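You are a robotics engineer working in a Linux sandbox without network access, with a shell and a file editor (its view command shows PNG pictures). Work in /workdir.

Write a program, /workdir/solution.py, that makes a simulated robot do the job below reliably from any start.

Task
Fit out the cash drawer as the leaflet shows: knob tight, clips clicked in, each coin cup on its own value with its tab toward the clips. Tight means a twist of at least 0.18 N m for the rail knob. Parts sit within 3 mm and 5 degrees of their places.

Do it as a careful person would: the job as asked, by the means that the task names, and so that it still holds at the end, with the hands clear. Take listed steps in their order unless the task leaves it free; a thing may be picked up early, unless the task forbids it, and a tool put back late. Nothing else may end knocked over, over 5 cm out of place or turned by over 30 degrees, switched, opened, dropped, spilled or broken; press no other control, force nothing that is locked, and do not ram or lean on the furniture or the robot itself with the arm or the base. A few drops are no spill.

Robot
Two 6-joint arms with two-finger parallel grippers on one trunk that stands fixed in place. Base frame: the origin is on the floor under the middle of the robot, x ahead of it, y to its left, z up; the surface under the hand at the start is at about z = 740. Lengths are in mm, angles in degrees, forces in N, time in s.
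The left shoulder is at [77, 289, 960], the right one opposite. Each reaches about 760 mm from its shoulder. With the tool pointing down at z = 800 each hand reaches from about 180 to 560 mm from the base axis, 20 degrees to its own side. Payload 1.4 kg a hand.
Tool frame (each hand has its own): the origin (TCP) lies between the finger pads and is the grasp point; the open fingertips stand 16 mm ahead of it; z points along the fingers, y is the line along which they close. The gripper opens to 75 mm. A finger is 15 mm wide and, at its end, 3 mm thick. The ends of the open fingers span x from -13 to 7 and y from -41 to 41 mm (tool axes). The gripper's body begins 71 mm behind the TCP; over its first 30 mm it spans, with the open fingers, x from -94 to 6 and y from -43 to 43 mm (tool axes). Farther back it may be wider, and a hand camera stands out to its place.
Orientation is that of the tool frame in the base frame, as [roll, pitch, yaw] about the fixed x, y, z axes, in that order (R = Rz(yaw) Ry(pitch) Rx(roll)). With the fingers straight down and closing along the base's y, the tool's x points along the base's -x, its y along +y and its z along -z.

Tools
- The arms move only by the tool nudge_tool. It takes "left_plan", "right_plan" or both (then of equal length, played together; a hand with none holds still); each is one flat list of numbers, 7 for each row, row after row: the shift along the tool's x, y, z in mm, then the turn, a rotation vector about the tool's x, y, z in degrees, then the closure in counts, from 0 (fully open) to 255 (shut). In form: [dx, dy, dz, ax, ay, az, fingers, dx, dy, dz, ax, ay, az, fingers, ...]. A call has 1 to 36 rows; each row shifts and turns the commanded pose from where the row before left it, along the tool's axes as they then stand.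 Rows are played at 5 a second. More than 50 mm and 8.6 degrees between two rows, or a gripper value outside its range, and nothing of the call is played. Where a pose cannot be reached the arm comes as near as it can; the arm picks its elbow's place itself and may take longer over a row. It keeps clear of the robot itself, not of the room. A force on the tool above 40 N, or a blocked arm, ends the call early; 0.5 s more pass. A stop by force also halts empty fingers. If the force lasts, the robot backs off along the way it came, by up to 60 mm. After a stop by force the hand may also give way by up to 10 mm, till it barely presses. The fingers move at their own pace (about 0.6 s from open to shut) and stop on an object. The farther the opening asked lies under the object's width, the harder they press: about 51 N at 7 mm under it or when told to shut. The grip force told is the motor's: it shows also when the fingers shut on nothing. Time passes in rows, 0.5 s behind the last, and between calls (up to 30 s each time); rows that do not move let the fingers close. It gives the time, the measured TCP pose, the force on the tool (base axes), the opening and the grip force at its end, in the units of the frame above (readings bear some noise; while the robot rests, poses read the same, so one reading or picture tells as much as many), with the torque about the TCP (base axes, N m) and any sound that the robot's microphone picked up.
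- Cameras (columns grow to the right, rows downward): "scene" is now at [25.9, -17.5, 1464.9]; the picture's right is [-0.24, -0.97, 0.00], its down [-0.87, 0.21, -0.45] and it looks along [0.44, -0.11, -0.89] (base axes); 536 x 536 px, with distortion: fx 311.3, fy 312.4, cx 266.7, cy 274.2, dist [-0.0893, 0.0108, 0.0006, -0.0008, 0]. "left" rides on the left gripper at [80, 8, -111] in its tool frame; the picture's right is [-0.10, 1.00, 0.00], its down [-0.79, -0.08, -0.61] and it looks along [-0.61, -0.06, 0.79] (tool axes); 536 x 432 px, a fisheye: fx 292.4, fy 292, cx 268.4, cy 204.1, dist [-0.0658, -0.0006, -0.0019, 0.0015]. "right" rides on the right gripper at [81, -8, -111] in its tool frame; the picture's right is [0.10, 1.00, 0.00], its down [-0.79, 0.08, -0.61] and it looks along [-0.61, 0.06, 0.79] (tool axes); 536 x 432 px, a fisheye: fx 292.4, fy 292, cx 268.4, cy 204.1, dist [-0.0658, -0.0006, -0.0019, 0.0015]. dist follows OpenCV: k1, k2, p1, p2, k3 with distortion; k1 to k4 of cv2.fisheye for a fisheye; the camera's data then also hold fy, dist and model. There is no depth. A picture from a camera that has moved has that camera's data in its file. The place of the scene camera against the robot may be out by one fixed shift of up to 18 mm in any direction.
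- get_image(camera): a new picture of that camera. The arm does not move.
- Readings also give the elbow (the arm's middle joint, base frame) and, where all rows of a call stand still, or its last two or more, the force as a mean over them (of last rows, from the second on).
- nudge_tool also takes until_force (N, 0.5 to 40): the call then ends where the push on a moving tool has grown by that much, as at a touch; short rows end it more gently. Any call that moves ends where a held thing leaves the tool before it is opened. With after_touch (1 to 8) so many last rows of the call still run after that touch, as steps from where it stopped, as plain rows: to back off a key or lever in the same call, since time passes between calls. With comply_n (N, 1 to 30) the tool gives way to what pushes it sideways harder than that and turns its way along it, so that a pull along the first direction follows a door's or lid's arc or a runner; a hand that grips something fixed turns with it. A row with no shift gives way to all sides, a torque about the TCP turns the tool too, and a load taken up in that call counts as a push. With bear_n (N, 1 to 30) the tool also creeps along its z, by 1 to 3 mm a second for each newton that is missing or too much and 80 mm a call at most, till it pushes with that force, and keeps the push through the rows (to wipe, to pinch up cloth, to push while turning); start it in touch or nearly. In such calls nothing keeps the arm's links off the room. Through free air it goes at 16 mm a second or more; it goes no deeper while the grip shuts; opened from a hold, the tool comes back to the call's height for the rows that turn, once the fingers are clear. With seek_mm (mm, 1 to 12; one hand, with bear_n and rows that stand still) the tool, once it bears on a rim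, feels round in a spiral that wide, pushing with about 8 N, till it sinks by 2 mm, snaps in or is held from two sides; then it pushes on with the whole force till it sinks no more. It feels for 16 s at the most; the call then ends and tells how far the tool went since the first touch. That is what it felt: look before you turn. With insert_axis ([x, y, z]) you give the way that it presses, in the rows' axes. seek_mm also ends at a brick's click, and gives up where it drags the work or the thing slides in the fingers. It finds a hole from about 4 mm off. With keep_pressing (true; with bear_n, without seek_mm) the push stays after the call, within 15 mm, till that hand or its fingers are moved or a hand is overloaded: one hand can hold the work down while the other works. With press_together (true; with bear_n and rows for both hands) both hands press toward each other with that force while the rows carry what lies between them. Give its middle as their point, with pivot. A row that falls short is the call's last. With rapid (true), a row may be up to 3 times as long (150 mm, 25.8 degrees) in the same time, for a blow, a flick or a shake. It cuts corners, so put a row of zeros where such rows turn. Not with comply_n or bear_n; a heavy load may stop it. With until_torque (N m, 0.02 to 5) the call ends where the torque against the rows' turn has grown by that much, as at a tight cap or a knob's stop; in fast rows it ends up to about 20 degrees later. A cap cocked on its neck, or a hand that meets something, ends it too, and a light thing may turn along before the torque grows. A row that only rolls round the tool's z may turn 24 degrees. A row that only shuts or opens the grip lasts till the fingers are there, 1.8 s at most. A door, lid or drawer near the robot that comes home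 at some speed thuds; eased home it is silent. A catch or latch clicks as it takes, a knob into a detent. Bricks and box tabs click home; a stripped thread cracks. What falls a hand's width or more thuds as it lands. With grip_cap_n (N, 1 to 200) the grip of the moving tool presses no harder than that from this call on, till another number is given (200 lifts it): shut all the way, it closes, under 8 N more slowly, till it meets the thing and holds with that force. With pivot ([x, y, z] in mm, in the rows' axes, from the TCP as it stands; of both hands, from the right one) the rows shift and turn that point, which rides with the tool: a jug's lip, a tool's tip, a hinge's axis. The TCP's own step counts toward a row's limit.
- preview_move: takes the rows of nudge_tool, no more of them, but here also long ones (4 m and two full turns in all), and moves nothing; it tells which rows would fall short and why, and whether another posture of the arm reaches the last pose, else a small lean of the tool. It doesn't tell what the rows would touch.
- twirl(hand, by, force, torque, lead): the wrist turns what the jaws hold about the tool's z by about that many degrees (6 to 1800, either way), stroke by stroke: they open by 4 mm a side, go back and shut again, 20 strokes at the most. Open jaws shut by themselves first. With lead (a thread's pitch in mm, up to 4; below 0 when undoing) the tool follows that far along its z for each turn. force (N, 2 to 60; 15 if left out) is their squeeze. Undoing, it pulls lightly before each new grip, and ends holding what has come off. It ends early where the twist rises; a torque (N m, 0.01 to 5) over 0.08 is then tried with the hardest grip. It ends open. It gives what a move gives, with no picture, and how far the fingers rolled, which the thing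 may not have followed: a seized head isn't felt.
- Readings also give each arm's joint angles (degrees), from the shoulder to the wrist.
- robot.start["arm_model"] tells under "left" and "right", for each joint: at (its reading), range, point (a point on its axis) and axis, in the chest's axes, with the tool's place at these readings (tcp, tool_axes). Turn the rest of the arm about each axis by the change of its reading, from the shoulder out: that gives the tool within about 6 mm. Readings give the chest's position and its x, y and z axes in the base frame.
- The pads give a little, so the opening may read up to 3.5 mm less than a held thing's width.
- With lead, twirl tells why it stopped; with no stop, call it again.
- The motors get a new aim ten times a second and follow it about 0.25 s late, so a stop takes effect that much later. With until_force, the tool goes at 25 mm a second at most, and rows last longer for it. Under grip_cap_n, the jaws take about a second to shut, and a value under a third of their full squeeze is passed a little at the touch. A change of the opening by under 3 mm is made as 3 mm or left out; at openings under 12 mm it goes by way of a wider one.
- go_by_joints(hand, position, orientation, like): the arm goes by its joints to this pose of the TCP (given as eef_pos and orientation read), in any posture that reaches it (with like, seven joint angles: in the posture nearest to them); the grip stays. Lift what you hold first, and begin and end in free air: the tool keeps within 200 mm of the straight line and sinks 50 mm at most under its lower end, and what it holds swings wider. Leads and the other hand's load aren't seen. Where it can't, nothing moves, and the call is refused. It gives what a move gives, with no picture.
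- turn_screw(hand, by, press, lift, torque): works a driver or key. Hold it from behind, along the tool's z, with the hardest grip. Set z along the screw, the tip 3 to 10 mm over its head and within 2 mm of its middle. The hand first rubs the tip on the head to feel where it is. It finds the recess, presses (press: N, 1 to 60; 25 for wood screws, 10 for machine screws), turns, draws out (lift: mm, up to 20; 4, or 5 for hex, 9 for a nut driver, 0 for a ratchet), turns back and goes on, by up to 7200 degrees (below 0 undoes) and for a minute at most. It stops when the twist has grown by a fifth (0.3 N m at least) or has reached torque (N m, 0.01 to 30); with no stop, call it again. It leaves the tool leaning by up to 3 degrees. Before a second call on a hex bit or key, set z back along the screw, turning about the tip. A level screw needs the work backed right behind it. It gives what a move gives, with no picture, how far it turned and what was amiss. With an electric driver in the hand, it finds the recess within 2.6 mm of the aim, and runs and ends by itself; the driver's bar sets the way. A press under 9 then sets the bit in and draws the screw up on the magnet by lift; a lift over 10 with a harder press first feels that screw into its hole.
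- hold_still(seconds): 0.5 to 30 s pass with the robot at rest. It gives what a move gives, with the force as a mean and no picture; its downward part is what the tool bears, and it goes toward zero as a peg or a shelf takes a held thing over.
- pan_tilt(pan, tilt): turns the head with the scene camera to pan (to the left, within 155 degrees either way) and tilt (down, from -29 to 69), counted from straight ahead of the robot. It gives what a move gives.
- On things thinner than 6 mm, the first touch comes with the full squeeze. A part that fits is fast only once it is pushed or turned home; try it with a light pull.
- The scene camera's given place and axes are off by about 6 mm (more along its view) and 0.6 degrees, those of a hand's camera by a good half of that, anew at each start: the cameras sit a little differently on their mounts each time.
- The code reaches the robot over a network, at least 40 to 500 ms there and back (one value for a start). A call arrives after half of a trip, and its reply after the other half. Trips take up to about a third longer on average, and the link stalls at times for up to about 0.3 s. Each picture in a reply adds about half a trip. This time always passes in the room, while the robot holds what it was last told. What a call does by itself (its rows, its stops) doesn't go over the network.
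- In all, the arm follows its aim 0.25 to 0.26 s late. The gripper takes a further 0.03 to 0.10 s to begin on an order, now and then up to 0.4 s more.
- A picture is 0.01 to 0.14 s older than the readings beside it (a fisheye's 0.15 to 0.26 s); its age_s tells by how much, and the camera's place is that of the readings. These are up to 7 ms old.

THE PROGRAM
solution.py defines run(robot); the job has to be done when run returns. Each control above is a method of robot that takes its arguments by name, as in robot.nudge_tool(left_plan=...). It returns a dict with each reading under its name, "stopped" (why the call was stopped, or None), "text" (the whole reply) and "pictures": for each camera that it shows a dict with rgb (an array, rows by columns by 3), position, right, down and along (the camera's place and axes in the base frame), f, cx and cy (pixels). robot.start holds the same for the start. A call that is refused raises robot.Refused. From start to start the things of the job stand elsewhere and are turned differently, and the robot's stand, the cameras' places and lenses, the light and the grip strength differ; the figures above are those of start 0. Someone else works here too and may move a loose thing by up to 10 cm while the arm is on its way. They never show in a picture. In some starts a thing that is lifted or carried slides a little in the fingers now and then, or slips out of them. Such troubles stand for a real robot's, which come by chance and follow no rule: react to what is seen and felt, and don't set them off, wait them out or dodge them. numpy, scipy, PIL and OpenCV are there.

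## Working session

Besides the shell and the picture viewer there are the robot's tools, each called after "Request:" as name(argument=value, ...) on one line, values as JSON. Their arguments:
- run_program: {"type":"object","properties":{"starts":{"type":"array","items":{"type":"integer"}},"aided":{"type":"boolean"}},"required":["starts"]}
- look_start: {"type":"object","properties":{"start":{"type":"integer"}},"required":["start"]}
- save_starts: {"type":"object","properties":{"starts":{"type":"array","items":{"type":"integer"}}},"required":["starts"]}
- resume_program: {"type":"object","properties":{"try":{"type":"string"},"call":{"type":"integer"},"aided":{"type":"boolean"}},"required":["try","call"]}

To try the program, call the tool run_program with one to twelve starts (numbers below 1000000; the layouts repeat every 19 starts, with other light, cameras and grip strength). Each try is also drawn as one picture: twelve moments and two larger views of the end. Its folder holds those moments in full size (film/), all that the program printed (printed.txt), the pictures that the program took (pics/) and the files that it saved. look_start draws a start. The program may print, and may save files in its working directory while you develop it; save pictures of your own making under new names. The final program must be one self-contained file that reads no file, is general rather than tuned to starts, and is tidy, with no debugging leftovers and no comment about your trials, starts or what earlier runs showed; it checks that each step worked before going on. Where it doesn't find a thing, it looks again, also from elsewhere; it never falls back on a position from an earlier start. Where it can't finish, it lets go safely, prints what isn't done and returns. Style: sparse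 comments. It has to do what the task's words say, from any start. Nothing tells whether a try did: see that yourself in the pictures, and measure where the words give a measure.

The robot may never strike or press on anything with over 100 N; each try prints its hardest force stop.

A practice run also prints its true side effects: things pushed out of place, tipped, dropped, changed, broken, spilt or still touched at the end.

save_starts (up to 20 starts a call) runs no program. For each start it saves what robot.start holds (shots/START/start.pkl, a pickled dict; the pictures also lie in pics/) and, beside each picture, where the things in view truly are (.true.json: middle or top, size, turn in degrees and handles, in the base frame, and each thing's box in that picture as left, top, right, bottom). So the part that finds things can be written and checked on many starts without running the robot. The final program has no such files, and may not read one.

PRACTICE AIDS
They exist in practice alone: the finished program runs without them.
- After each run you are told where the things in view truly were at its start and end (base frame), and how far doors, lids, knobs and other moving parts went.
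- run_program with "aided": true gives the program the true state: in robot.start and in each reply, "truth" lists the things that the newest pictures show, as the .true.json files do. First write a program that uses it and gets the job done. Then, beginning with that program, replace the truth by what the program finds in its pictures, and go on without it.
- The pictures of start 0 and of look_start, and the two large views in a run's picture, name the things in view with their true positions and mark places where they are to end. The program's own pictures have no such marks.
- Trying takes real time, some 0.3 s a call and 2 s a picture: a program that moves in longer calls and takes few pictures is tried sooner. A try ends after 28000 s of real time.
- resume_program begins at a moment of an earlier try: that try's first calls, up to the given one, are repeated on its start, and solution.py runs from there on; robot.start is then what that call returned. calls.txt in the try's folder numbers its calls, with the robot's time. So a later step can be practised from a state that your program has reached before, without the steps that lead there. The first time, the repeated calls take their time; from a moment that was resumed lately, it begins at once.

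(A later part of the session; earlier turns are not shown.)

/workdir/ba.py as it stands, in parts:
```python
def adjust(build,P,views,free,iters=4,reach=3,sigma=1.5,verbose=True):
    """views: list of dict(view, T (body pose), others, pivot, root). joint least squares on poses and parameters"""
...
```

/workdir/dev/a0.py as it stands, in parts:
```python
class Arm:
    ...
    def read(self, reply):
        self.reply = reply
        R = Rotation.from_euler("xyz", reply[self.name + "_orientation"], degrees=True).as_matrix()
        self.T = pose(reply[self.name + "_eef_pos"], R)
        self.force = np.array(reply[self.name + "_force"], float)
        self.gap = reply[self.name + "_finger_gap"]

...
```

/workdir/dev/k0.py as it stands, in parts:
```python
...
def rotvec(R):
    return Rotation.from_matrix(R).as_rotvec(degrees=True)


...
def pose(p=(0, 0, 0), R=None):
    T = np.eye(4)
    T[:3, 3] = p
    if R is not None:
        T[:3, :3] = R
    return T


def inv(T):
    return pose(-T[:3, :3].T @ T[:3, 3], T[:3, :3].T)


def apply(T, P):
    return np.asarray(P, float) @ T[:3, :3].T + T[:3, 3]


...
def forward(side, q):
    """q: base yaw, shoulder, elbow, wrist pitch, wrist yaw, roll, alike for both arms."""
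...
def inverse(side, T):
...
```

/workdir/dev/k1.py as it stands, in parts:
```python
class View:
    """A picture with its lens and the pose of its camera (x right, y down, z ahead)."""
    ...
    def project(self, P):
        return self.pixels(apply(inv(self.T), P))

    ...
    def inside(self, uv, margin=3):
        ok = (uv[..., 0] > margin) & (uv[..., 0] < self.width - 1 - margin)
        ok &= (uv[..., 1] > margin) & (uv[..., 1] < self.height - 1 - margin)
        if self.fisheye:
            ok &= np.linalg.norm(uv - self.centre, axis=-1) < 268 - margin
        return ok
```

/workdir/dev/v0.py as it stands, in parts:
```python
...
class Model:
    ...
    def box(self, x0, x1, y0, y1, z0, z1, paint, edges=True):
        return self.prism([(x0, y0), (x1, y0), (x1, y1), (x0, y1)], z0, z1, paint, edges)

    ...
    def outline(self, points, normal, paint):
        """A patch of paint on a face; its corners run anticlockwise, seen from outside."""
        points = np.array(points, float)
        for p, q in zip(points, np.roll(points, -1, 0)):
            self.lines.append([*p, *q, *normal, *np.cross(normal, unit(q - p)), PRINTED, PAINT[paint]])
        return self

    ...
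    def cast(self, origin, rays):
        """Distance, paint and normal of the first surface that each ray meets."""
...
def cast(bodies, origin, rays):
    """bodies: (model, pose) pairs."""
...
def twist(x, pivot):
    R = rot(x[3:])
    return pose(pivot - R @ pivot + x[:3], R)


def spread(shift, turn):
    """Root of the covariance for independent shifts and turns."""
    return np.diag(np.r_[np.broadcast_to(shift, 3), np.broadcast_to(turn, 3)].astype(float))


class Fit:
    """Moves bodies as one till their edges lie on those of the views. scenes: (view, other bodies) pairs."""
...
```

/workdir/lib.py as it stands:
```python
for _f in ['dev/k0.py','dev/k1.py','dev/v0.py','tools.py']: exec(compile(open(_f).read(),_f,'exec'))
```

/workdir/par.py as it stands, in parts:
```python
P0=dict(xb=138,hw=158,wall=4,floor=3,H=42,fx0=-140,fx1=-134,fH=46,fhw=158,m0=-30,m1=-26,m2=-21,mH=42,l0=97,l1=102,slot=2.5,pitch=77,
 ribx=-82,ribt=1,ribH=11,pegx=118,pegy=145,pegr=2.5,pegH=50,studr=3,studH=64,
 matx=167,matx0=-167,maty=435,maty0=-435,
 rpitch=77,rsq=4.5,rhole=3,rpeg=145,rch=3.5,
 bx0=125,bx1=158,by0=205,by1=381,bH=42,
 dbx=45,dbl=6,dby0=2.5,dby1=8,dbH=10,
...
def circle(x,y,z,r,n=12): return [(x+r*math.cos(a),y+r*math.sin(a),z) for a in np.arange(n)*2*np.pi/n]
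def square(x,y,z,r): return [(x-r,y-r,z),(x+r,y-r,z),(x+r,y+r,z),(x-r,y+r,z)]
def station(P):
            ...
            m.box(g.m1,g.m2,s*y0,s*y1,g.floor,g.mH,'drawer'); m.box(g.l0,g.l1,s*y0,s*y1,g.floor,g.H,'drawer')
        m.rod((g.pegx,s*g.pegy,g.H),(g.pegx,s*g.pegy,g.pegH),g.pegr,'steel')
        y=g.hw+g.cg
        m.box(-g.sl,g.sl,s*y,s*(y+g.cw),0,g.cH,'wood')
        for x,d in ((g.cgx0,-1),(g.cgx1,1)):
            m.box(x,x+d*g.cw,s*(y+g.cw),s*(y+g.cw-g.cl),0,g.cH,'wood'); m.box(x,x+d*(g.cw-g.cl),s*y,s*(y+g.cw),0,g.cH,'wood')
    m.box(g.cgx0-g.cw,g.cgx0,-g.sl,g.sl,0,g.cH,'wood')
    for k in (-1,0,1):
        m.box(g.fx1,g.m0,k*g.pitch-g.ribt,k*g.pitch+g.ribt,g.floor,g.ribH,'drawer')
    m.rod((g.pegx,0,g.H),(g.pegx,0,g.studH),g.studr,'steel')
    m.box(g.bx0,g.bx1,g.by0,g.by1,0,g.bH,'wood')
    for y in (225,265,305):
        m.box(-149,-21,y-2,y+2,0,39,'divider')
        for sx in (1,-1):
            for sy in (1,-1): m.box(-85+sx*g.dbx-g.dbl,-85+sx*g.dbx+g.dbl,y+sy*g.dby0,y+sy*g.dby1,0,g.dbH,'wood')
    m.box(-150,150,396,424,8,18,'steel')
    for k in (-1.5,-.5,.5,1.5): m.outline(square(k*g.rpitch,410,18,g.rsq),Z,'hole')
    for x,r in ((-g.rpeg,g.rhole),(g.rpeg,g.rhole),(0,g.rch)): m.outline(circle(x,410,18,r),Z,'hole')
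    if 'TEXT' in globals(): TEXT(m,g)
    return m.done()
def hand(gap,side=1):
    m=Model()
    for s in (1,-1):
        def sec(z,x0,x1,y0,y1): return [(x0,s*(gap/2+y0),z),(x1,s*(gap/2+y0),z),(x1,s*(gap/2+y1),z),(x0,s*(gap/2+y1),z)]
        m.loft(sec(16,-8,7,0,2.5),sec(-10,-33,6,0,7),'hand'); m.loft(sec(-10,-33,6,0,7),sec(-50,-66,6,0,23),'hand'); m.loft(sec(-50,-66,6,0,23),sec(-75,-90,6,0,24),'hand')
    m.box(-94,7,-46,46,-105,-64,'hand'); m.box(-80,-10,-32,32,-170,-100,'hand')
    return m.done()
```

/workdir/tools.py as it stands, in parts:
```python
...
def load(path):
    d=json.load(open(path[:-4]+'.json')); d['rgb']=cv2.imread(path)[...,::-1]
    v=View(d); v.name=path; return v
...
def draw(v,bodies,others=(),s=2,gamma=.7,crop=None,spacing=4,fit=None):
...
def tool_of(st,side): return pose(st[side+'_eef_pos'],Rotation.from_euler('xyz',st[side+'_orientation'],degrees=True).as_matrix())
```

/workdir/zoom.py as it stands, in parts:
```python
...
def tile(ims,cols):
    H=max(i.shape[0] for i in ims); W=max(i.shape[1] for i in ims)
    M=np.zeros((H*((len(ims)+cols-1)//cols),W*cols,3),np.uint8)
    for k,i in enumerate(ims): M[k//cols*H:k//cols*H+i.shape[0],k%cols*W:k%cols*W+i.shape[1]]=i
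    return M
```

View /workdir/v/a.png

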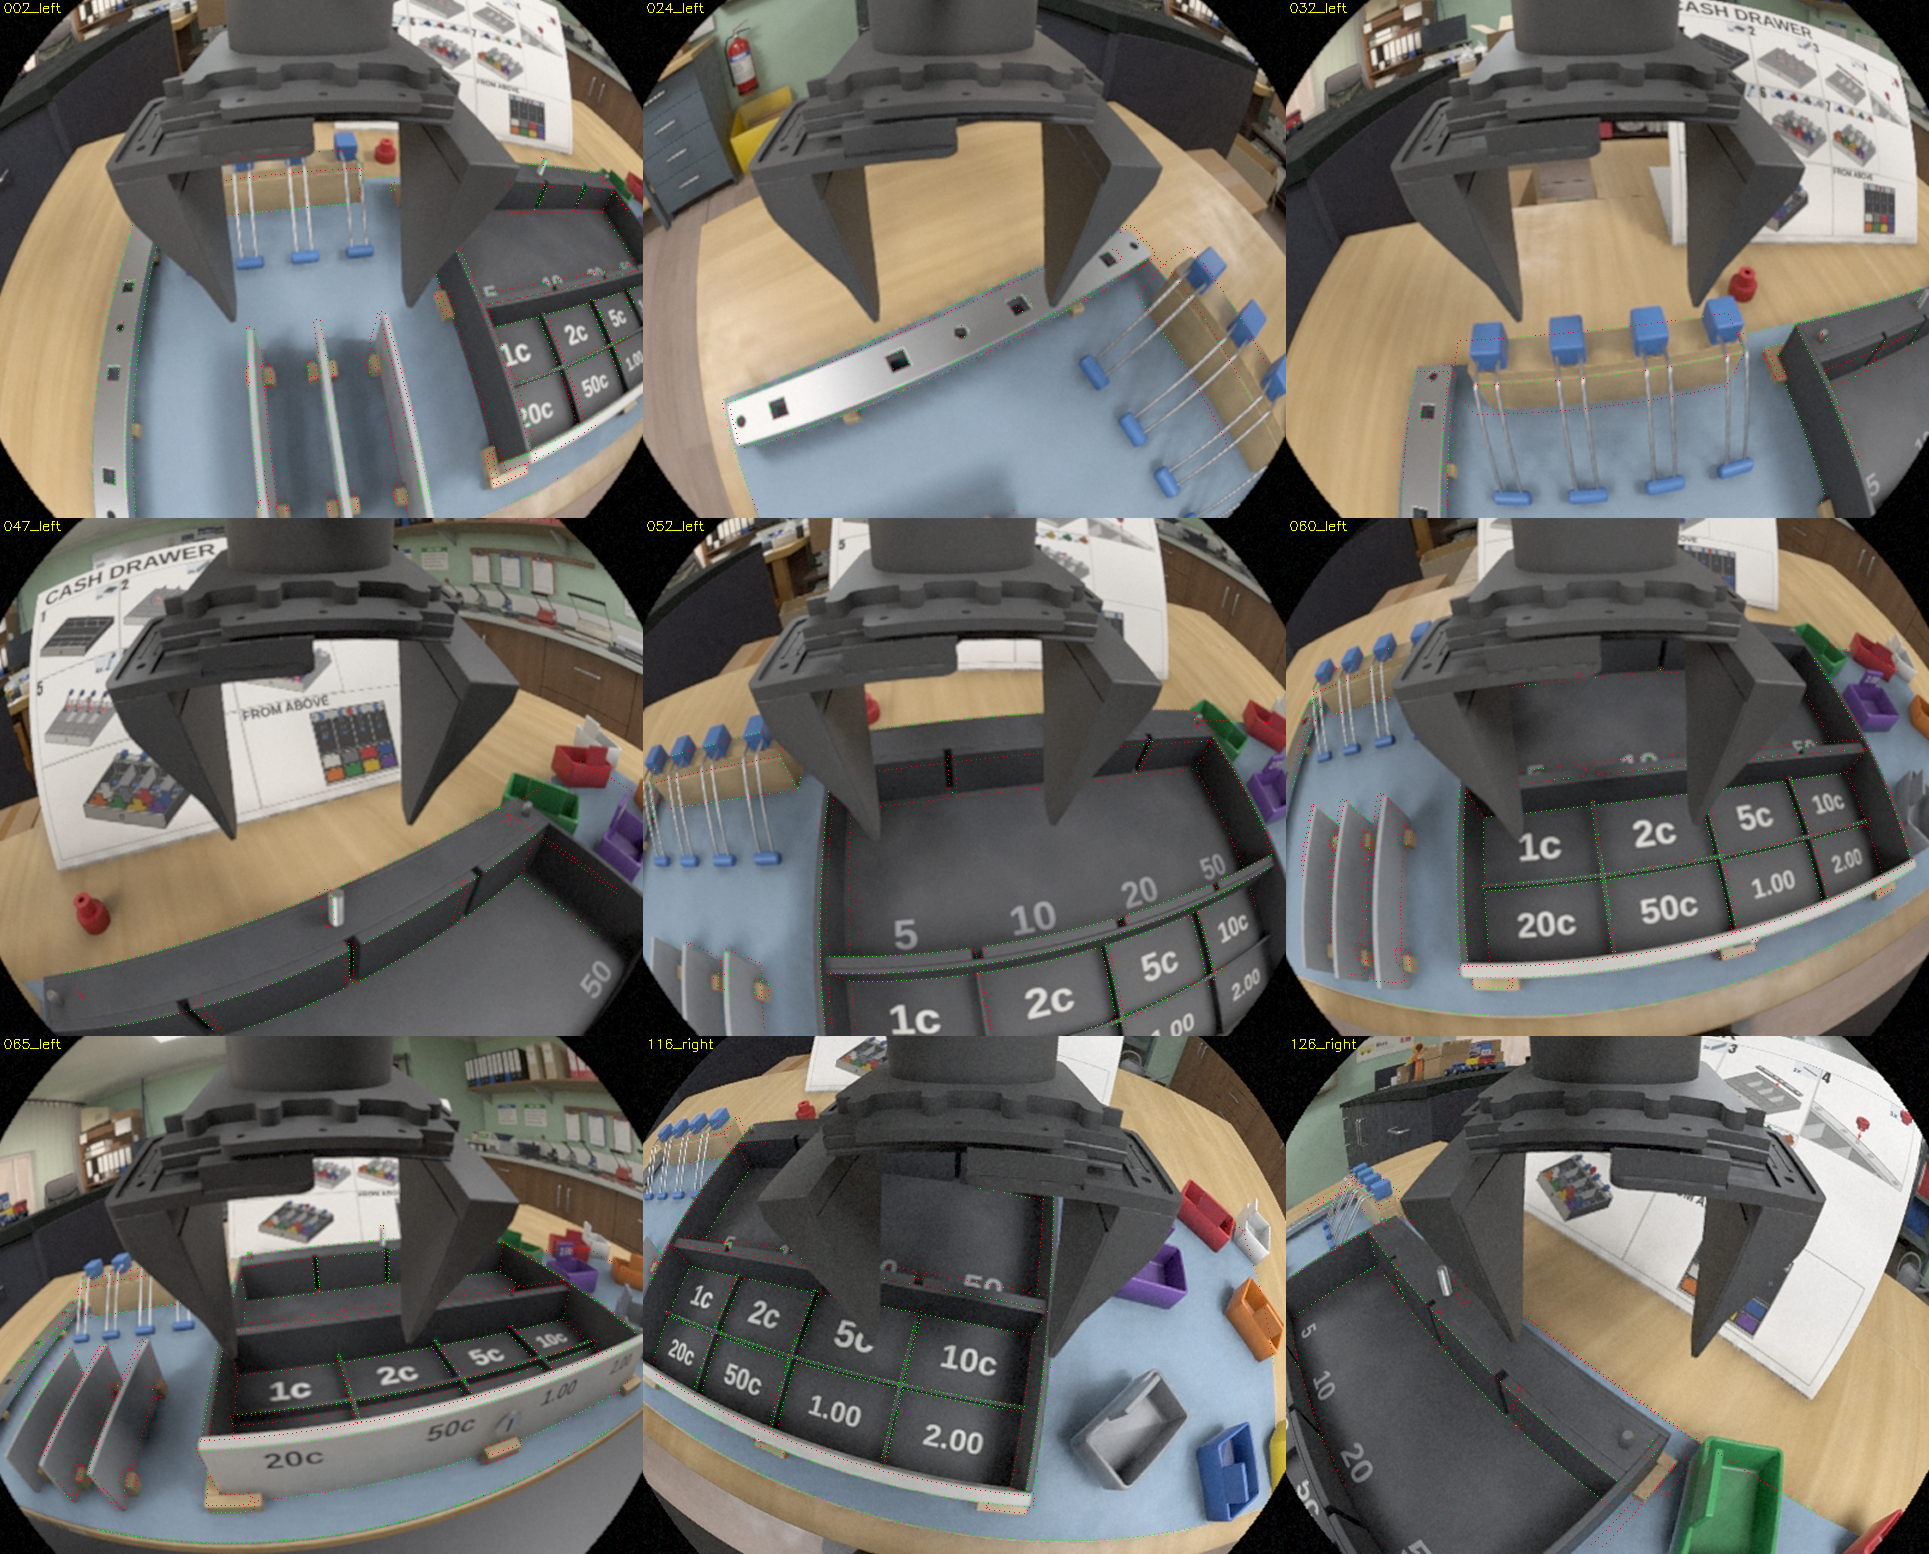

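```bash
cd /workdir; cat > t.py <<'E'
for f in ['lib.py','par.py','ba.py']: exec(open(f).read())
views=pickle.load(open('views.pkl','rb')); h=hand(75)
for V in views: V['view']=load(V['name']); V['others']=[(h,V['tool'])]
P=dict(P0); P.update(bx0=123,bx1=151,bH=36,matx=160); free=list(P)
S=pose([375,50,754])
for rnd in range(4):
    P=adjust(station,P,views,free,3,6 if rnd<2 else 3,verbose=rnd==3)
    m=station(P)
    if rnd<3:
      for V in views:
        piv=V['tool'][:3,3]-V['tool'][:3,2]*166
        F=Fit([(V['view'],V['others'])],[(m,V['T'])],piv,spread(5,1.5),starts=6)
        G=Fit([(V['view'],V['others'])],[(m,V['T'])],piv,spread(5,1.5),search=False)
        V['T']=(F if F.support>G.support else G).T
print(' '.join('%s:%.2f'%(V['name'][-13:-9],V['support']) for V in views))
pickle.dump(P,open('P.pkl','wb')); pickle.dump([{k:V[k] for k in ('name','T','side','tool')} for V in views],open('views2.pkl','wb'))
cv2.imwrite('v/a.png',tile([draw(V['view'],[(m,V['T'])],V['others'],1.7) for V in views if any(s in V['name'] for s in ['007_','032_','055_','128_'])],2))
E
time python3 t.py
```

```text
support 0.636 xb=139.90(0.10) hw=160.66(0.05) wall=3.84(0.04) floor=2.77(0.08) H=43.63(0.06) fx0=-138.42(0.08) fx1=-130.55(0.08) fH=46.14(0.08) fhw=160.40(0.14) m0=-26.17(0.08) m1=-23.45(0.18) m2=-17.25(0.08) mH=37.71(0.09) l0=104.80(0.09) l1=111.11(0.16) slot=2.85(0.06) pitch=78.68(0.04) ribx=-78.64(0.07) ribt=0.38(0.03) ribH=9.35(0.08) pegx=122.16(0.15) pegy=147.21(0.18) pegr=2.31(0.12) pegH=52.11(0.31) studr=0.18(0.11) studH=61.98(0.67) matx=170.57(0.12) matx0=-166.15(0.08) maty=437.92(0.07) maty0=-443.59(0.35) rpitch=77.46(0.11) rsq=5.27(0.06) rhole=3.39(0.15) rpeg=144.74(0.23) rch=3.58(0.17) bx0=129.42(0.11) bx1=151.85(0.20) by0=204.20(0.16) by1=382.04(0.45) bH=35.56(0.11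) dbx=46.29(0.08) dbl=6.29(0.08) dby0=2.40(0.09) dby1=8.92(0.08) dbH=9.96(0.14) cl=30.96(0.14) cw=8.45(0.10) cH=6.90(0.11) cg=0.83(0.10) cgx0=-138.79(0.14) cgx1=139.68(0.19) sl=12.57(0.11)
/002:0.57 /004:0.51 /007:0.54 /009:0.49 /012:0.53 /014:0.58 /017:0.57 /019:0.60 /021:0.52 /024:0.65 /027:0.66 /029:0.63 /032:0.62 /034:0.60 /037:0.41 /040:0.48 /042:0.58 /044:0.70 /047:0.71 /049:0.64 /052:0.68 /055:0.70 /057:0.63 /060:0.66 /062:0.68 /065:0.64 /067:0.63 /069:0.72 114_:0.70 116_:0.71 118_:0.76 121_:0.71 123_:0.80 126_:0.71 128_:0.66 130_:0.75 133_:0.61 135_:0.58 138_:0.64 140_:0.77 142_:0.75
real	0m31.090s
user	0m45.689s
sys	0m1.080s
```

View /workdir/v/a.png

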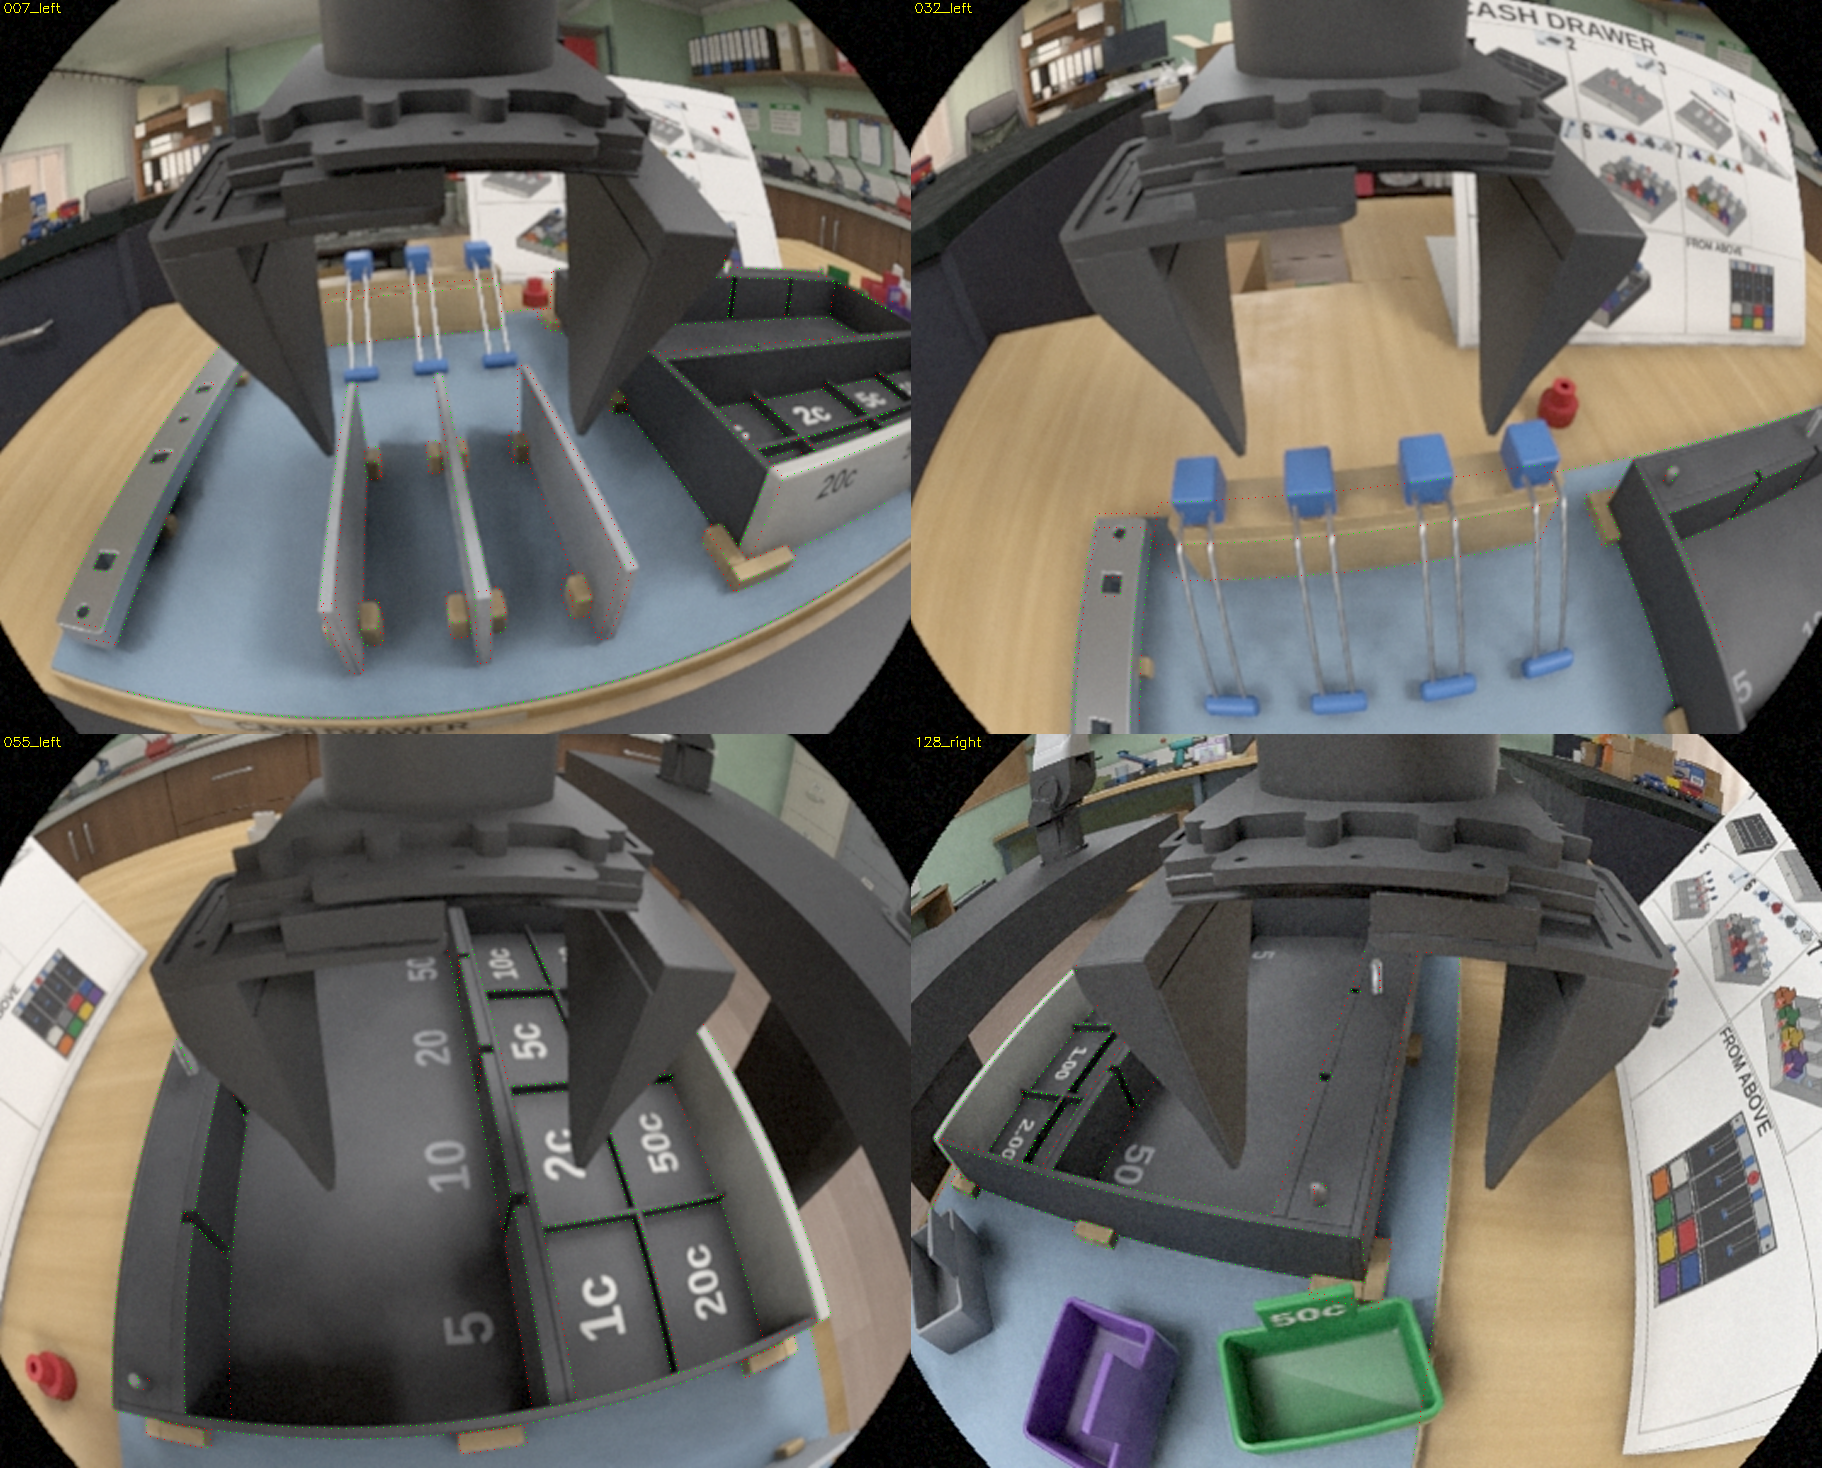

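```bash
cd /workdir; python3 - <<'E'
s=open('par.py').read()
s=s.replace("sl=12)","sl=12,d0=-149,d1=-21,dy0=225,dy1=265,dy2=305,dH=39,dt=2,r0=-150,r1=150,ry=410,rw=14,rz=18,rc=0,dbc=-85)")
s=s.replace("for y in (225,265,305):","for y in (g.dy0,g.dy1,g.dy2):").replace("m.box(-149,-21,y-2,y+2,0,39,","m.box(g.d0,g.d1,y-g.dt,y+g.dt,0,g.dH,").replace("-85+sx","g.dbc+sx")
s=s.replace("m.box(-150,150,396,424,8,18,","m.box(g.r0,g.r1,g.ry-g.rw,g.ry+g.rw,g.rz-10,g.rz,").replace("square(k*g.rpitch,410,18,","square(g.rc+k*g.rpitch,g.ry,g.rz,").replace("circle(x,410,18,r)","circle(g.rc+x,g.ry,g.rz,r)")
open('par.py','w').write(s)
E
cat > t.py <<'E'
for f in ['lib.py','par.py','ba.py']: exec(open(f).read())
views=pickle.load(open('views2.pkl','rb')); h=hand(75)
k=77/78.68
for V in views:
    V['view']=v=load(V['name']); V['others']=[(h,V['tool'])]
    c=apply(inv(V['T']),v.T[:3,3]); V['T']=V['T']@pose(c-c*k)
P=dict(P0); P.update({a:b*k for a,b in pickle.load(open('P.pkl','rb')).items()}); P.update(pitch=77,studr=3,rpitch=77,rpeg=144,ribt=.75,maty=435,maty0=-435)
free=[p for p in P if p not in('pitch','studr','xb')]
for rnd in range(5):
    P=adjust(station,P,views,free,4,6 if rnd<3 else 3,sigma=3,verbose=rnd==4)
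    m=station(P)
    if rnd<4:
      for V in views:
        piv=V['tool'][:3,3]-V['tool'][:3,2]*166
        F=Fit([(V['view'],V['others'])],[(m,V['T'])],piv,spread(5,1.5),starts=6)
        G=Fit([(V['view'],V['others'])],[(m,V['T'])],piv,spread(5,1.5),search=False)
        V['T']=(F if F.support>G.support else G).T
print(' '.join('%s:%.2f'%(V['name'][-13:-9],V['support']) for V in views))
pickle.dump(P,open('P3.pkl','wb')); pickle.dump([{k:V[k] for k in ('name','T','side','tool')} for V in views],open('views3.pkl','wb'))
# floor mosaic
s=6; xs=np.arange(30,-135,-1/s); ys=np.arange(150,-150,-1/s)
G=np.stack(np.meshgrid(xs,ys,indexing='ij')+(np.full((len(xs),len(ys)),P['floor']),),-1)
acc=0;W=1e-9
for V in views:
    v=V['view']; Q=apply(V['T'],G); uv=v.project(Q).astype(np.float32); q=Q[::6,::6].reshape(-1,3); d=q-v.T[:3,3]; r=np.linalg.norm(d,axis=1)
    dep=cast([(m,V['T'])]+V['others'],v.T[:3,3],d/r[:,None])[0]
    ok=((dep>r-1)&v.inside(v.project(q))).reshape(Q[::6,::6].shape[:2]).astype(np.uint8); ok=cv2.erode(ok,np.ones((7,7)))
    w=ok*((-d[:,2]/r/r**2*4e4)**3).reshape(ok.shape); w=cv2.resize(w,(len(ys),len(xs)))
    acc=acc+w*cv2.remap(v.rgb.mean(2).astype(np.float32),uv[...,0],uv[...,1],cv2.INTER_CUBIC); W=W+w
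im=acc/W; np.save('floor.npy',im); cv2.imwrite('v/a.png',cv2.resize(im,None,fx=.6,fy=.6,interpolation=cv2.INTER_AREA))
E
time python3 t.py
```

```text
support 0.687 hw=157.39(0.07) wall=3.70(0.04) floor=3.92(0.08) H=44.23(0.07) fx0=-136.69(0.14) fx1=-128.97(0.13) fH=46.30(0.09) fhw=157.05(0.13) m0=-26.30(0.10) m1=-23.65(0.17) m2=-17.46(0.10) mH=38.21(0.09) l0=102.49(0.05) l1=108.70(0.13) slot=2.81(0.05) ribx=-77.85(0.11) ribt=0.40(0.03) ribH=10.49(0.08) pegx=119.14(0.11) pegy=144.48(0.15) pegr=2.32(0.10) pegH=53.40(0.27) studH=64.27(0.23) matx=168.26(0.09) matx0=-164.32(0.15) maty=424.76(0.43) maty0=-437.95(0.39) rpitch=76.72(0.10) rsq=5.32(0.06) rhole=7.26(0.32) rpeg=148.49(0.38) rch=3.48(0.16) bx0=128.34(0.10) bx1=150.59(0.17) by0=200.99(0.17) by1=368.57(0.25) bH=35.85(0.10) dbx=46.09(0.07) dbl=5.81(0.07) dby0=-0.33(3.00) dby1=9.12(0.08) dbH=10.92(0.15) cl=30.39(0.13) cw=8.12(0.09) cH=7.50(0.11) cg=0.98(0.09) cgx0=-137.56(0.18) cgx1=137.65(0.15) sl=12.00(0.11) d0=-149.81(0.16) d1=-19.67(0.13) dy0=220.14(0.11) dy1=261.07(0.13) dy2=302.06(0.16) dH=39.81(0.09) dt=1.95(0.02) r0=-151.00(0.22) r1=155.27(0.27) ry=409.55(0.24) rw=14.26(0.04) rz=17.73(0.14) rc=2.09(0.15) dbc=-84.64(0.14)
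/002:0.70 /004:0.67 /007:0.67 /009:0.67 /012:0.69 /014:0.70 /017:0.65 /019:0.62 /021:0.54 /024:0.68 /027:0.62 /029:0.67 /032:0.69 /034:0.69 /037:0.49 /040:0.56 /042:0.68 /044:0.72 /047:0.72 /049:0.70 /052:0.70 /055:0.69 /057:0.67 /060:0.72 /062:0.70 /065:0.71 /067:0.66 /069:0.73 114_:0.72 116_:0.72 118_:0.78 121_:0.71 123_:0.82 126_:0.72 128_:0.71 130_:0.76 133_:0.64 135_:0.59 138_:0.71 140_:0.79 142_:0.78[ WARN:0@60.602] global loadsave.cpp:1063 imwrite_ Unsupported depth image for selected encoder is fallbacked to CV_8U.

real	1m0.762s
user	1m26.315s
sys	0m2.539s
```

View /workdir/v/a.png

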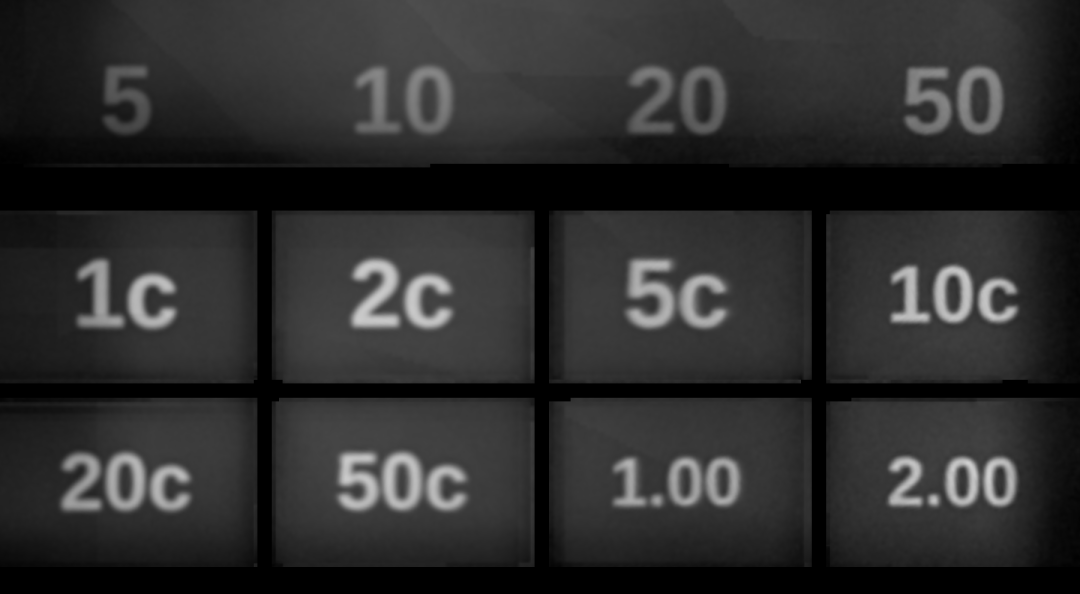

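```bash
cd /workdir; cat > t.py <<'E'
import numpy as np,cv2
im=np.load('floor.npy').astype(np.float32)
def glyph(x0,y0,x1,y1):
    c=im[int(y0/.6):int(y1/.6),int(x0/.6):int(x1/.6)]
    bg=cv2.GaussianBlur(cv2.erode(c,np.ones((45,45))),(0,0),10); fg=cv2.GaussianBlur(cv2.dilate(c,np.ones((45,45))),(0,0),10)
    c=(c-bg)/np.maximum(fg-bg,25); cs,hier=cv2.findContours((c>.55).astype(np.uint8),cv2.RETR_CCOMP,cv2.CHAIN_APPROX_NONE)
    cs=[k for k in cs if len(k)>60]; cs.sort(key=lambda k:k[:,0,0].min())
    allp=np.vstack(cs)[:,0]; top,bot=allp[:,1].min(),allp[:,1].max(); l,r=allp[:,0].min(),allp[:,0].max()
    print('label',(150-(x0/.6+(l+r)/2)/6).__round__(1),(30-(y0/.6+(top+bot)/2)/6).__round__(1),'h',(bot-top)/6,'w',(r-l)/6)
    return [ (cv2.approxPolyDP(k,1.3,True)[:,0]-(l,bot))*(100/(bot-top),-100/(bot-top)) for k in cs]
for n,b in dict(a1c=(60,245,195,345),a2c=(335,245,470,345),a5c=(610,245,745,345),n50=(890,50,1015,150),n10=(340,50,470,150),n20=(610,50,745,150),n5=(85,50,170,150),a10c=(875,250,1030,340),a20c=(45,440,205,525),a50c=(320,440,485,525),a100=(595,440,755,525),a200=(870,440,1030,525)).items():
    print(n,end=' '); g=glyph(*b)
    if n in('a1c','a2c','n50'):
        for k in g: print('   ',' '.join('%d,%d'%tuple(np.round(p)) for p in k))
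E
python3 t.py
```

```text
a1c label 115.0 -51.6 h 18.666666666666668 w 26.666666666666668
    23,98 2,83 1,75 3,73 7,73 20,80 25,76 24,19 19,15 4,16 1,13 0,7 6,2 62,2 65,4 65,12 61,16 49,16 44,21 44,95 42,98 38,100
    104,78 88,71 81,63 76,49 76,26 82,13 91,4 102,0 118,0 133,6 141,15 143,24 139,27 130,28 127,27 117,15 108,14 104,16 96,29 96,42 97,53 100,58 108,63 116,62 125,54 131,52 139,53 142,55 142,61 137,69 125,76 119,78
a2c label 38.5 -51.6 h 18.666666666666668 w 27.166666666666668
    19,97 6,88 3,79 4,74 11,71 18,72 28,82 34,84 39,83 45,79 46,76 46,69 43,62 8,29 1,16 1,5 5,2 63,2 68,6 68,13 66,16 62,18 30,18 28,21 28,23 60,53 66,66 67,75 65,83 56,95 46,99 28,100
    103,76 92,71 82,57 79,47 79,29 81,21 86,12 93,5 107,0 125,1 136,6 143,13 146,22 142,26 132,27 119,14 108,15 103,21 100,29 99,38 101,53 104,58 112,63 121,62 130,52 143,53 145,54 145,60 138,70 129,75 122,77
a5c label -38.1 -51.6 h 18.666666666666668 w 27.0
n50 label -115.0 2.1 h 18.333333333333332 w 26.833333333333332
    60,98 7,98 5,95 2,47 5,45 17,45 25,49 36,51 42,49 46,45 50,35 48,23 38,15 27,15 15,25 1,25 0,18 3,13 15,3 25,0 37,0 49,3 55,6 65,19 68,29 68,37 66,46 61,56 55,61 44,65 34,65 24,62 20,65 20,75 24,84 38,85 59,85 63,89 63,95
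    106,100 95,95 85,83 80,66 80,37 84,21 90,9 99,3 107,0 117,0 130,5 142,20 145,35 145,65 140,85 132,95 122,99
    117,85 123,82 127,71 128,38 125,23 119,15 112,14 105,16 99,25 97,33 97,63 99,75 102,80 108,85
n10 label 37.9 2.3 h 18.333333333333332 w 26.333333333333332
n20 label -38.1 2.1 h 18.666666666666668 w 27.0
n5 label 114.7 2.1 h 18.666666666666668 w 12.666666666666666
a10c label -115.1 -51.7 h 15.5 w 34.333333333333336
a20c label 115.2 -103.8 h 15.5 w 35.166666666666664
a50c label 38.3 -103.7 h 15.666666666666666 w 34.666666666666664
a100 label -38.1 -103.8 h 13.166666666666666 w 34.666666666666664
a200 label -114.5 -103.8 h 13.166666666666666 w 35.0
```

```bash
cd /workdir; cat > dev/glyph.py <<'E'


# Outlines of the printed values, in hundredths of a figure's height; a second loop is a counter.
GLYPHS = {
    "0": [[30, 100, 16, 94, 7, 80, 4, 62, 4, 37, 8, 19, 15, 7, 28, 0, 44, 0, 56, 5, 66, 20, 70, 37, 70, 63, 66, 82, 57, 95, 45, 100],
          [41, 85, 47, 80, 51, 66, 51, 34, 48, 21, 41, 15, 32, 15, 26, 22, 22, 35, 22, 65, 26, 79, 32, 85]],
    "1": [[33, 99, 10, 83, 10, 72, 33, 82, 33, 16, 9, 16, 9, 1, 73, 1, 73, 16, 52, 16, 52, 99]],
    "2": [[21, 97, 10, 88, 6, 73, 23, 72, 30, 82, 39, 84, 48, 79, 49, 69, 45, 61, 12, 30, 4, 15, 4, 1, 71, 1, 71, 17, 28, 17,
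           34, 26, 62, 52, 69, 65, 69, 80, 60, 95, 48, 100, 31, 100]],
    "5": [[68, 99, 11, 99, 7, 45, 22, 45, 30, 50, 41, 51, 50, 45, 54, 35, 52, 22, 43, 15, 32, 15, 22, 25, 4, 25, 8, 13, 19, 3,
           30, 0, 43, 0, 58, 5, 69, 18, 73, 33, 69, 50, 59, 61, 48, 65, 37, 65, 25, 60, 27, 84, 68, 84]],
    "c": [[32, 77, 18, 71, 9, 59, 5, 46, 5, 29, 11, 13, 20, 4, 32, 0, 47, 0, 62, 6, 70, 15, 72, 26, 55, 27, 47, 15, 37, 14,
           29, 20, 25, 36, 27, 53, 33, 62, 44, 63, 54, 52, 72, 53, 66, 69, 55, 76, 46, 77]],
    ".": [[9, 1, 29, 1, 29, 21, 9, 21]],
}
LABELS = (("5", "10", "20", "50"), ("1c", "2c", "5c", "10c"), ("20c", "50c", "1.00", "2.00"))


def write(model, text, x, y, z, height, paint, advance=77.0):
    widths = [advance / 2 if c == "." else advance for c in text]
    left = -sum(widths) / 2
    for c, width in zip(text, widths):
        for loop in GLYPHS[c]:
            uv = (np.reshape(loop, (-1, 2)) + (left, -50)) * height / 100
            model.outline([(x + v, y - u, z) for u, v in uv], Z, paint)
        left += width
E
cat >> par.py <<'E'
exec(open('dev/glyph.py').read())
PT=dict(tx0=2,tx1=-50.3,tx2=-101,tp=74.6,ty=0,h0=18.2,h1=18.2,h2=15.2,h3=12.8,adv=77,ribp=75)
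def TEXT(m,g):
    for row,x in zip(LABELS,(g.tx0,g.tx1,g.tx2)):
        for k,t in enumerate(row):
            h=g.h0 if row is LABELS[0] else {2:g.h1,3:g.h2,4:g.h3}[len(t)]
            write(m,t,x,g.ty+(1.5-k)*g.tp,g.floor,h,'print',g.adv)
E
sed -i 's/k\*g.pitch-g.ribt,k\*g.pitch+g.ribt/k*g.ribp-g.ribt,k*g.ribp+g.ribt/' par.py
cat > t.py <<'E'
for f in ['lib.py','par.py','ba.py']: exec(open(f).read())
views=pickle.load(open('views3.pkl','rb')); h=hand(75)
k=400/409.55
for V in views:
    V['view']=v=load(V['name']); V['others']=[(h,V['tool'])]
    c=apply(inv(V['T']),v.T[:3,3]); V['T']=V['T']@pose(c-c*k+[2.2,0,0])
P={a:b*k for a,b in pickle.load(open('P3.pkl','rb')).items()}; P.update(PT)
for a in 'xb fx0 fx1 m0 m1 m2 l0 l1 ribx pegx matx matx0 bx0 bx1 cgx0 cgx1 tx0 tx1 tx2'.split(): P[a]-=2.2
fixed=dict(studr=3,dy0=215,dy1=255,dy2=295,ry=400,rc=0,dby0=2.5,rz=18,dH=39,d0=-149,d1=-21)
P.update(fixed); P.update(rhole=3.2,rpeg=141,maty=420,maty0=-425,dbc=-85,r0=-150,r1=150)
free=[p for p in P if p not in fixed]
for rnd in range(3):
    P=adjust(station,P,views,free,4,5 if rnd<1 else 3,sigma=3,verbose=rnd==2)
    m=station(P)
    if rnd<2:
      for V in views:
        piv=V['tool'][:3,3]-V['tool'][:3,2]*166
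        F=Fit([(V['view'],V['others'])],[(m,V['T'])],piv,spread(5,1.5),starts=6)
        G=Fit([(V['view'],V['others'])],[(m,V['T'])],piv,spread(5,1.5),search=False)
        V['T']=(F if F.support>G.support else G).T
print(' '.join('%s:%.2f'%(V['name'][-13:-9],V['support']) for V in views))
pickle.dump(P,open('P4.pkl','wb')); pickle.dump([{k:V[k] for k in ('name','T','side','tool')} for V in views],open('views4.pkl','wb'))
# kinematic error model
from scipy.optimize import least_squares
st=pickle.load(open('shots/12/start.pkl','rb'))
for side,sg in (('left',1),('right',-1)):
    VV=[V for V in views if V['side']==side]; mount=inv(tool_of(st,side))@View(st['pictures'][side]).T
    S=pose([375,60,754])
    def tau(q):
        e=lambda q:(lambda T:T[2,3]-T[2,2]*110)(forward(sg,q)); return np.array([(e(q+np.eye(6)[i]*.1)-e(q))/.1*57.3/300 for i in range(6)])
    def res(x,mode):
        out=[]
        for V in VV:
            q=inverse(sg,V['tool']); dq=x[:6]+(x[12:18]*tau(q) if mode>0 else 0)
            C=forward(sg,q+dq)@twist(x[6:12],np.zeros(3))@mount; O=S@inv(V['T'])@V['view'].T
            out+=[*(C[:3,3]-O[:3,3]),*rotvec(C[:3,:3]@O[:3,:3].T)*4]
        return np.r_[out,x[:6]/3,x[6:9]/3,x[9:12]/.5,x[12:]/1]
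    for mode in (0,1):
        r=least_squares(res,np.zeros(18),args=(mode,),loss='soft_l1'); E=r.fun[:-18].reshape(-1,6)/[1,1,1,4,4,4]
        print(side,r.x,'rms',np.sqrt((E**2).mean(0)),'med',np.median(abs(E),0))
    for V,e in zip(VV,E): 
        if side=='right' or abs(e[:3]).max()>3: print(V['name'][-13:],e)
E
time python3 t.py
```

```text
support 0.709 xb=131.85(0.09) hw=153.75(0.04) wall=3.62(0.04) floor=4.29(0.06) H=43.33(0.06) fx0=-135.55(0.07) fx1=-127.95(0.07) fH=45.10(0.07) fhw=153.35(0.13) m0=-27.74(0.07) m1=-25.07(0.16) m2=-19.00(0.08) mH=37.27(0.08) l0=98.19(0.09) l1=104.22(0.15) slot=2.70(0.05) pitch=75.02(0.07) ribx=-77.89(0.07) ribt=1.04(0.02) ribH=11.12(0.08) pegx=114.55(0.13) pegy=141.01(0.17) pegr=2.29(0.10) pegH=51.82(0.25) studH=63.11(0.25) matx=162.67(0.11) matx0=-162.50(0.07) maty=414.85(0.35) maty0=-427.65(0.33) rpitch=74.96(0.09) rsq=5.20(0.06) rhole=3.41(0.13) rpeg=140.78(0.20) rch=3.39(0.15) bx0=123.65(0.10) bx1=145.37(0.18) by0=196.49(0.14) by1=359.98(0.15) bH=35.10(0.10) dbx=45.09(0.07) dbl=5.73(0.07) dby1=8.77(0.07) dbH=10.48(0.11) cl=29.78(0.12) cw=7.97(0.09) cH=7.29(0.11) cg=0.88(0.09) cgx0=-136.32(0.13) cgx1=132.74(0.16) sl=10.67(0.15) dt=1.89(0.02) r0=-149.45(0.17) r1=149.53(0.25) rw=13.89(0.03) dbc=-84.60(0.09) tx0=0.31(0.08) tx1=-52.17(0.07) tx2=-103.26(0.07) tp=74.99(0.03) ty=-0.02(0.03) h0=18.37(0.06) h1=18.54(0.07) h2=15.42(0.06) h3=13.14(0.06) adv=78.31(0.26) ribp=74.99(0.04)
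/002:0.72 /004:0.67 /007:0.66 /009:0.63 /012:0.67 /014:0.71 /017:0.64 /019:0.62 /021:0.56 /024:0.69 /027:0.62 /029:0.68 /032:0.70 /034:0.70 /037:0.48 /040:0.54 /042:0.71 /044:0.72 /047:0.72 /049:0.71 /052:0.77 /055:0.76 /057:0.70 /060:0.77 /062:0.77 /065:0.71 /067:0.76 /069:0.78 114_:0.80 116_:0.82 118_:0.85 121_:0.81 123_:0.81 126_:0.76 128_:0.72 130_:0.81 133_:0.65 135_:0.62 138_:0.68 140_:0.80 142_:0.80
left [-0.23  0.13  0.32 -0.48  0.31 -1.43  1.38  0.16 -4.47  0.22 -0.07  0.03  0.    0.    0.    0.    0.    0.  ] rms [1.56 2.01 0.93 0.82 0.38 0.2 ] med [0.76 1.08 0.61 0.46 0.24 0.15]
left [-0.22 -0.32  0.4  -0.24  0.29 -1.44  1.44  0.2  -3.59  0.19 -0.05  0.03 -0.   -0.29  0.2  -1.13  0.05 -0.01] rms [1.6  1.99 0.97 0.82 0.35 0.2 ] med [0.71 1.07 0.54 0.47 0.12 0.15]
/012_left.png [ 0.28  3.23 -0.9   0.23 -0.    0.16]
/024_left.png [ 0.07  3.64 -0.53  0.58  0.1   0.07]
/027_left.png [ 5.3  -6.44 -2.09  3.48  1.44  0.71]
/029_left.png [-0.47  4.1  -0.53  0.78  0.06 -0.07]
right [-0.14  3.81 -4.25  4.56 -2.91  4.46 -0.39 -0.68 -3.16 -0.22  0.37 -0.06  0.    0.    0.    0.    0.    0.  ] rms [2.34 4.71 3.19 0.31 0.21 0.2 ] med [1.16 2.98 2.32 0.24 0.18 0.15]
right [-0.14  4.83 -4.37  4.55 -2.89  4.47 -0.16 -0.68 -2.85 -0.2   0.43 -0.06  0.    0.88 -0.16 -0.42 -0.35  0.01] rms [2.3  4.69 2.31 0.37 0.31 0.2 ] med [0.99 2.92 1.85 0.25 0.13 0.15]
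114_right.png [-0.75 -0.29  0.83  0.46  0.06 -0.04]
116_right.png [-1.78  0.07 -0.44  0.74  0.28  0.03]
118_right.png [-3.96  6.82  1.85  0.46 -0.06  0.15]
121_right.png [-3.32 -2.92 -1.97  0.43  0.06 -0.04]
123_right.png [-3.51  2.57  1.75  0.4  -0.3   0.06]
126_right.png [-3.6  -4.85 -2.23  0.21 -0.6  -0.31]
128_right.png [-3.32 -6.68 -1.1   0.25 -0.59 -0.23]
130_right.png [-0.3  -6.74 -1.9  -0.13  0.08 -0.14]
133_right.png [-0.4  -1.86 -0.67 -0.13  0.13  0.19]
135_right.png [ 0.32 -7.3  -1.74 -0.22 -0.08 -0.09]
138_right.png [ 0.87 -0.01  3.28 -0.45  0.05 -0.49]
140_right.png [ 0.99  1.67  2.8  -0.04  0.49  0.17]
142_right.png [-0.1   7.12  5.15 -0.21  0.32  0.16]
real	0m49.151s
user	1m0.586s
sys	0m0.862s
```

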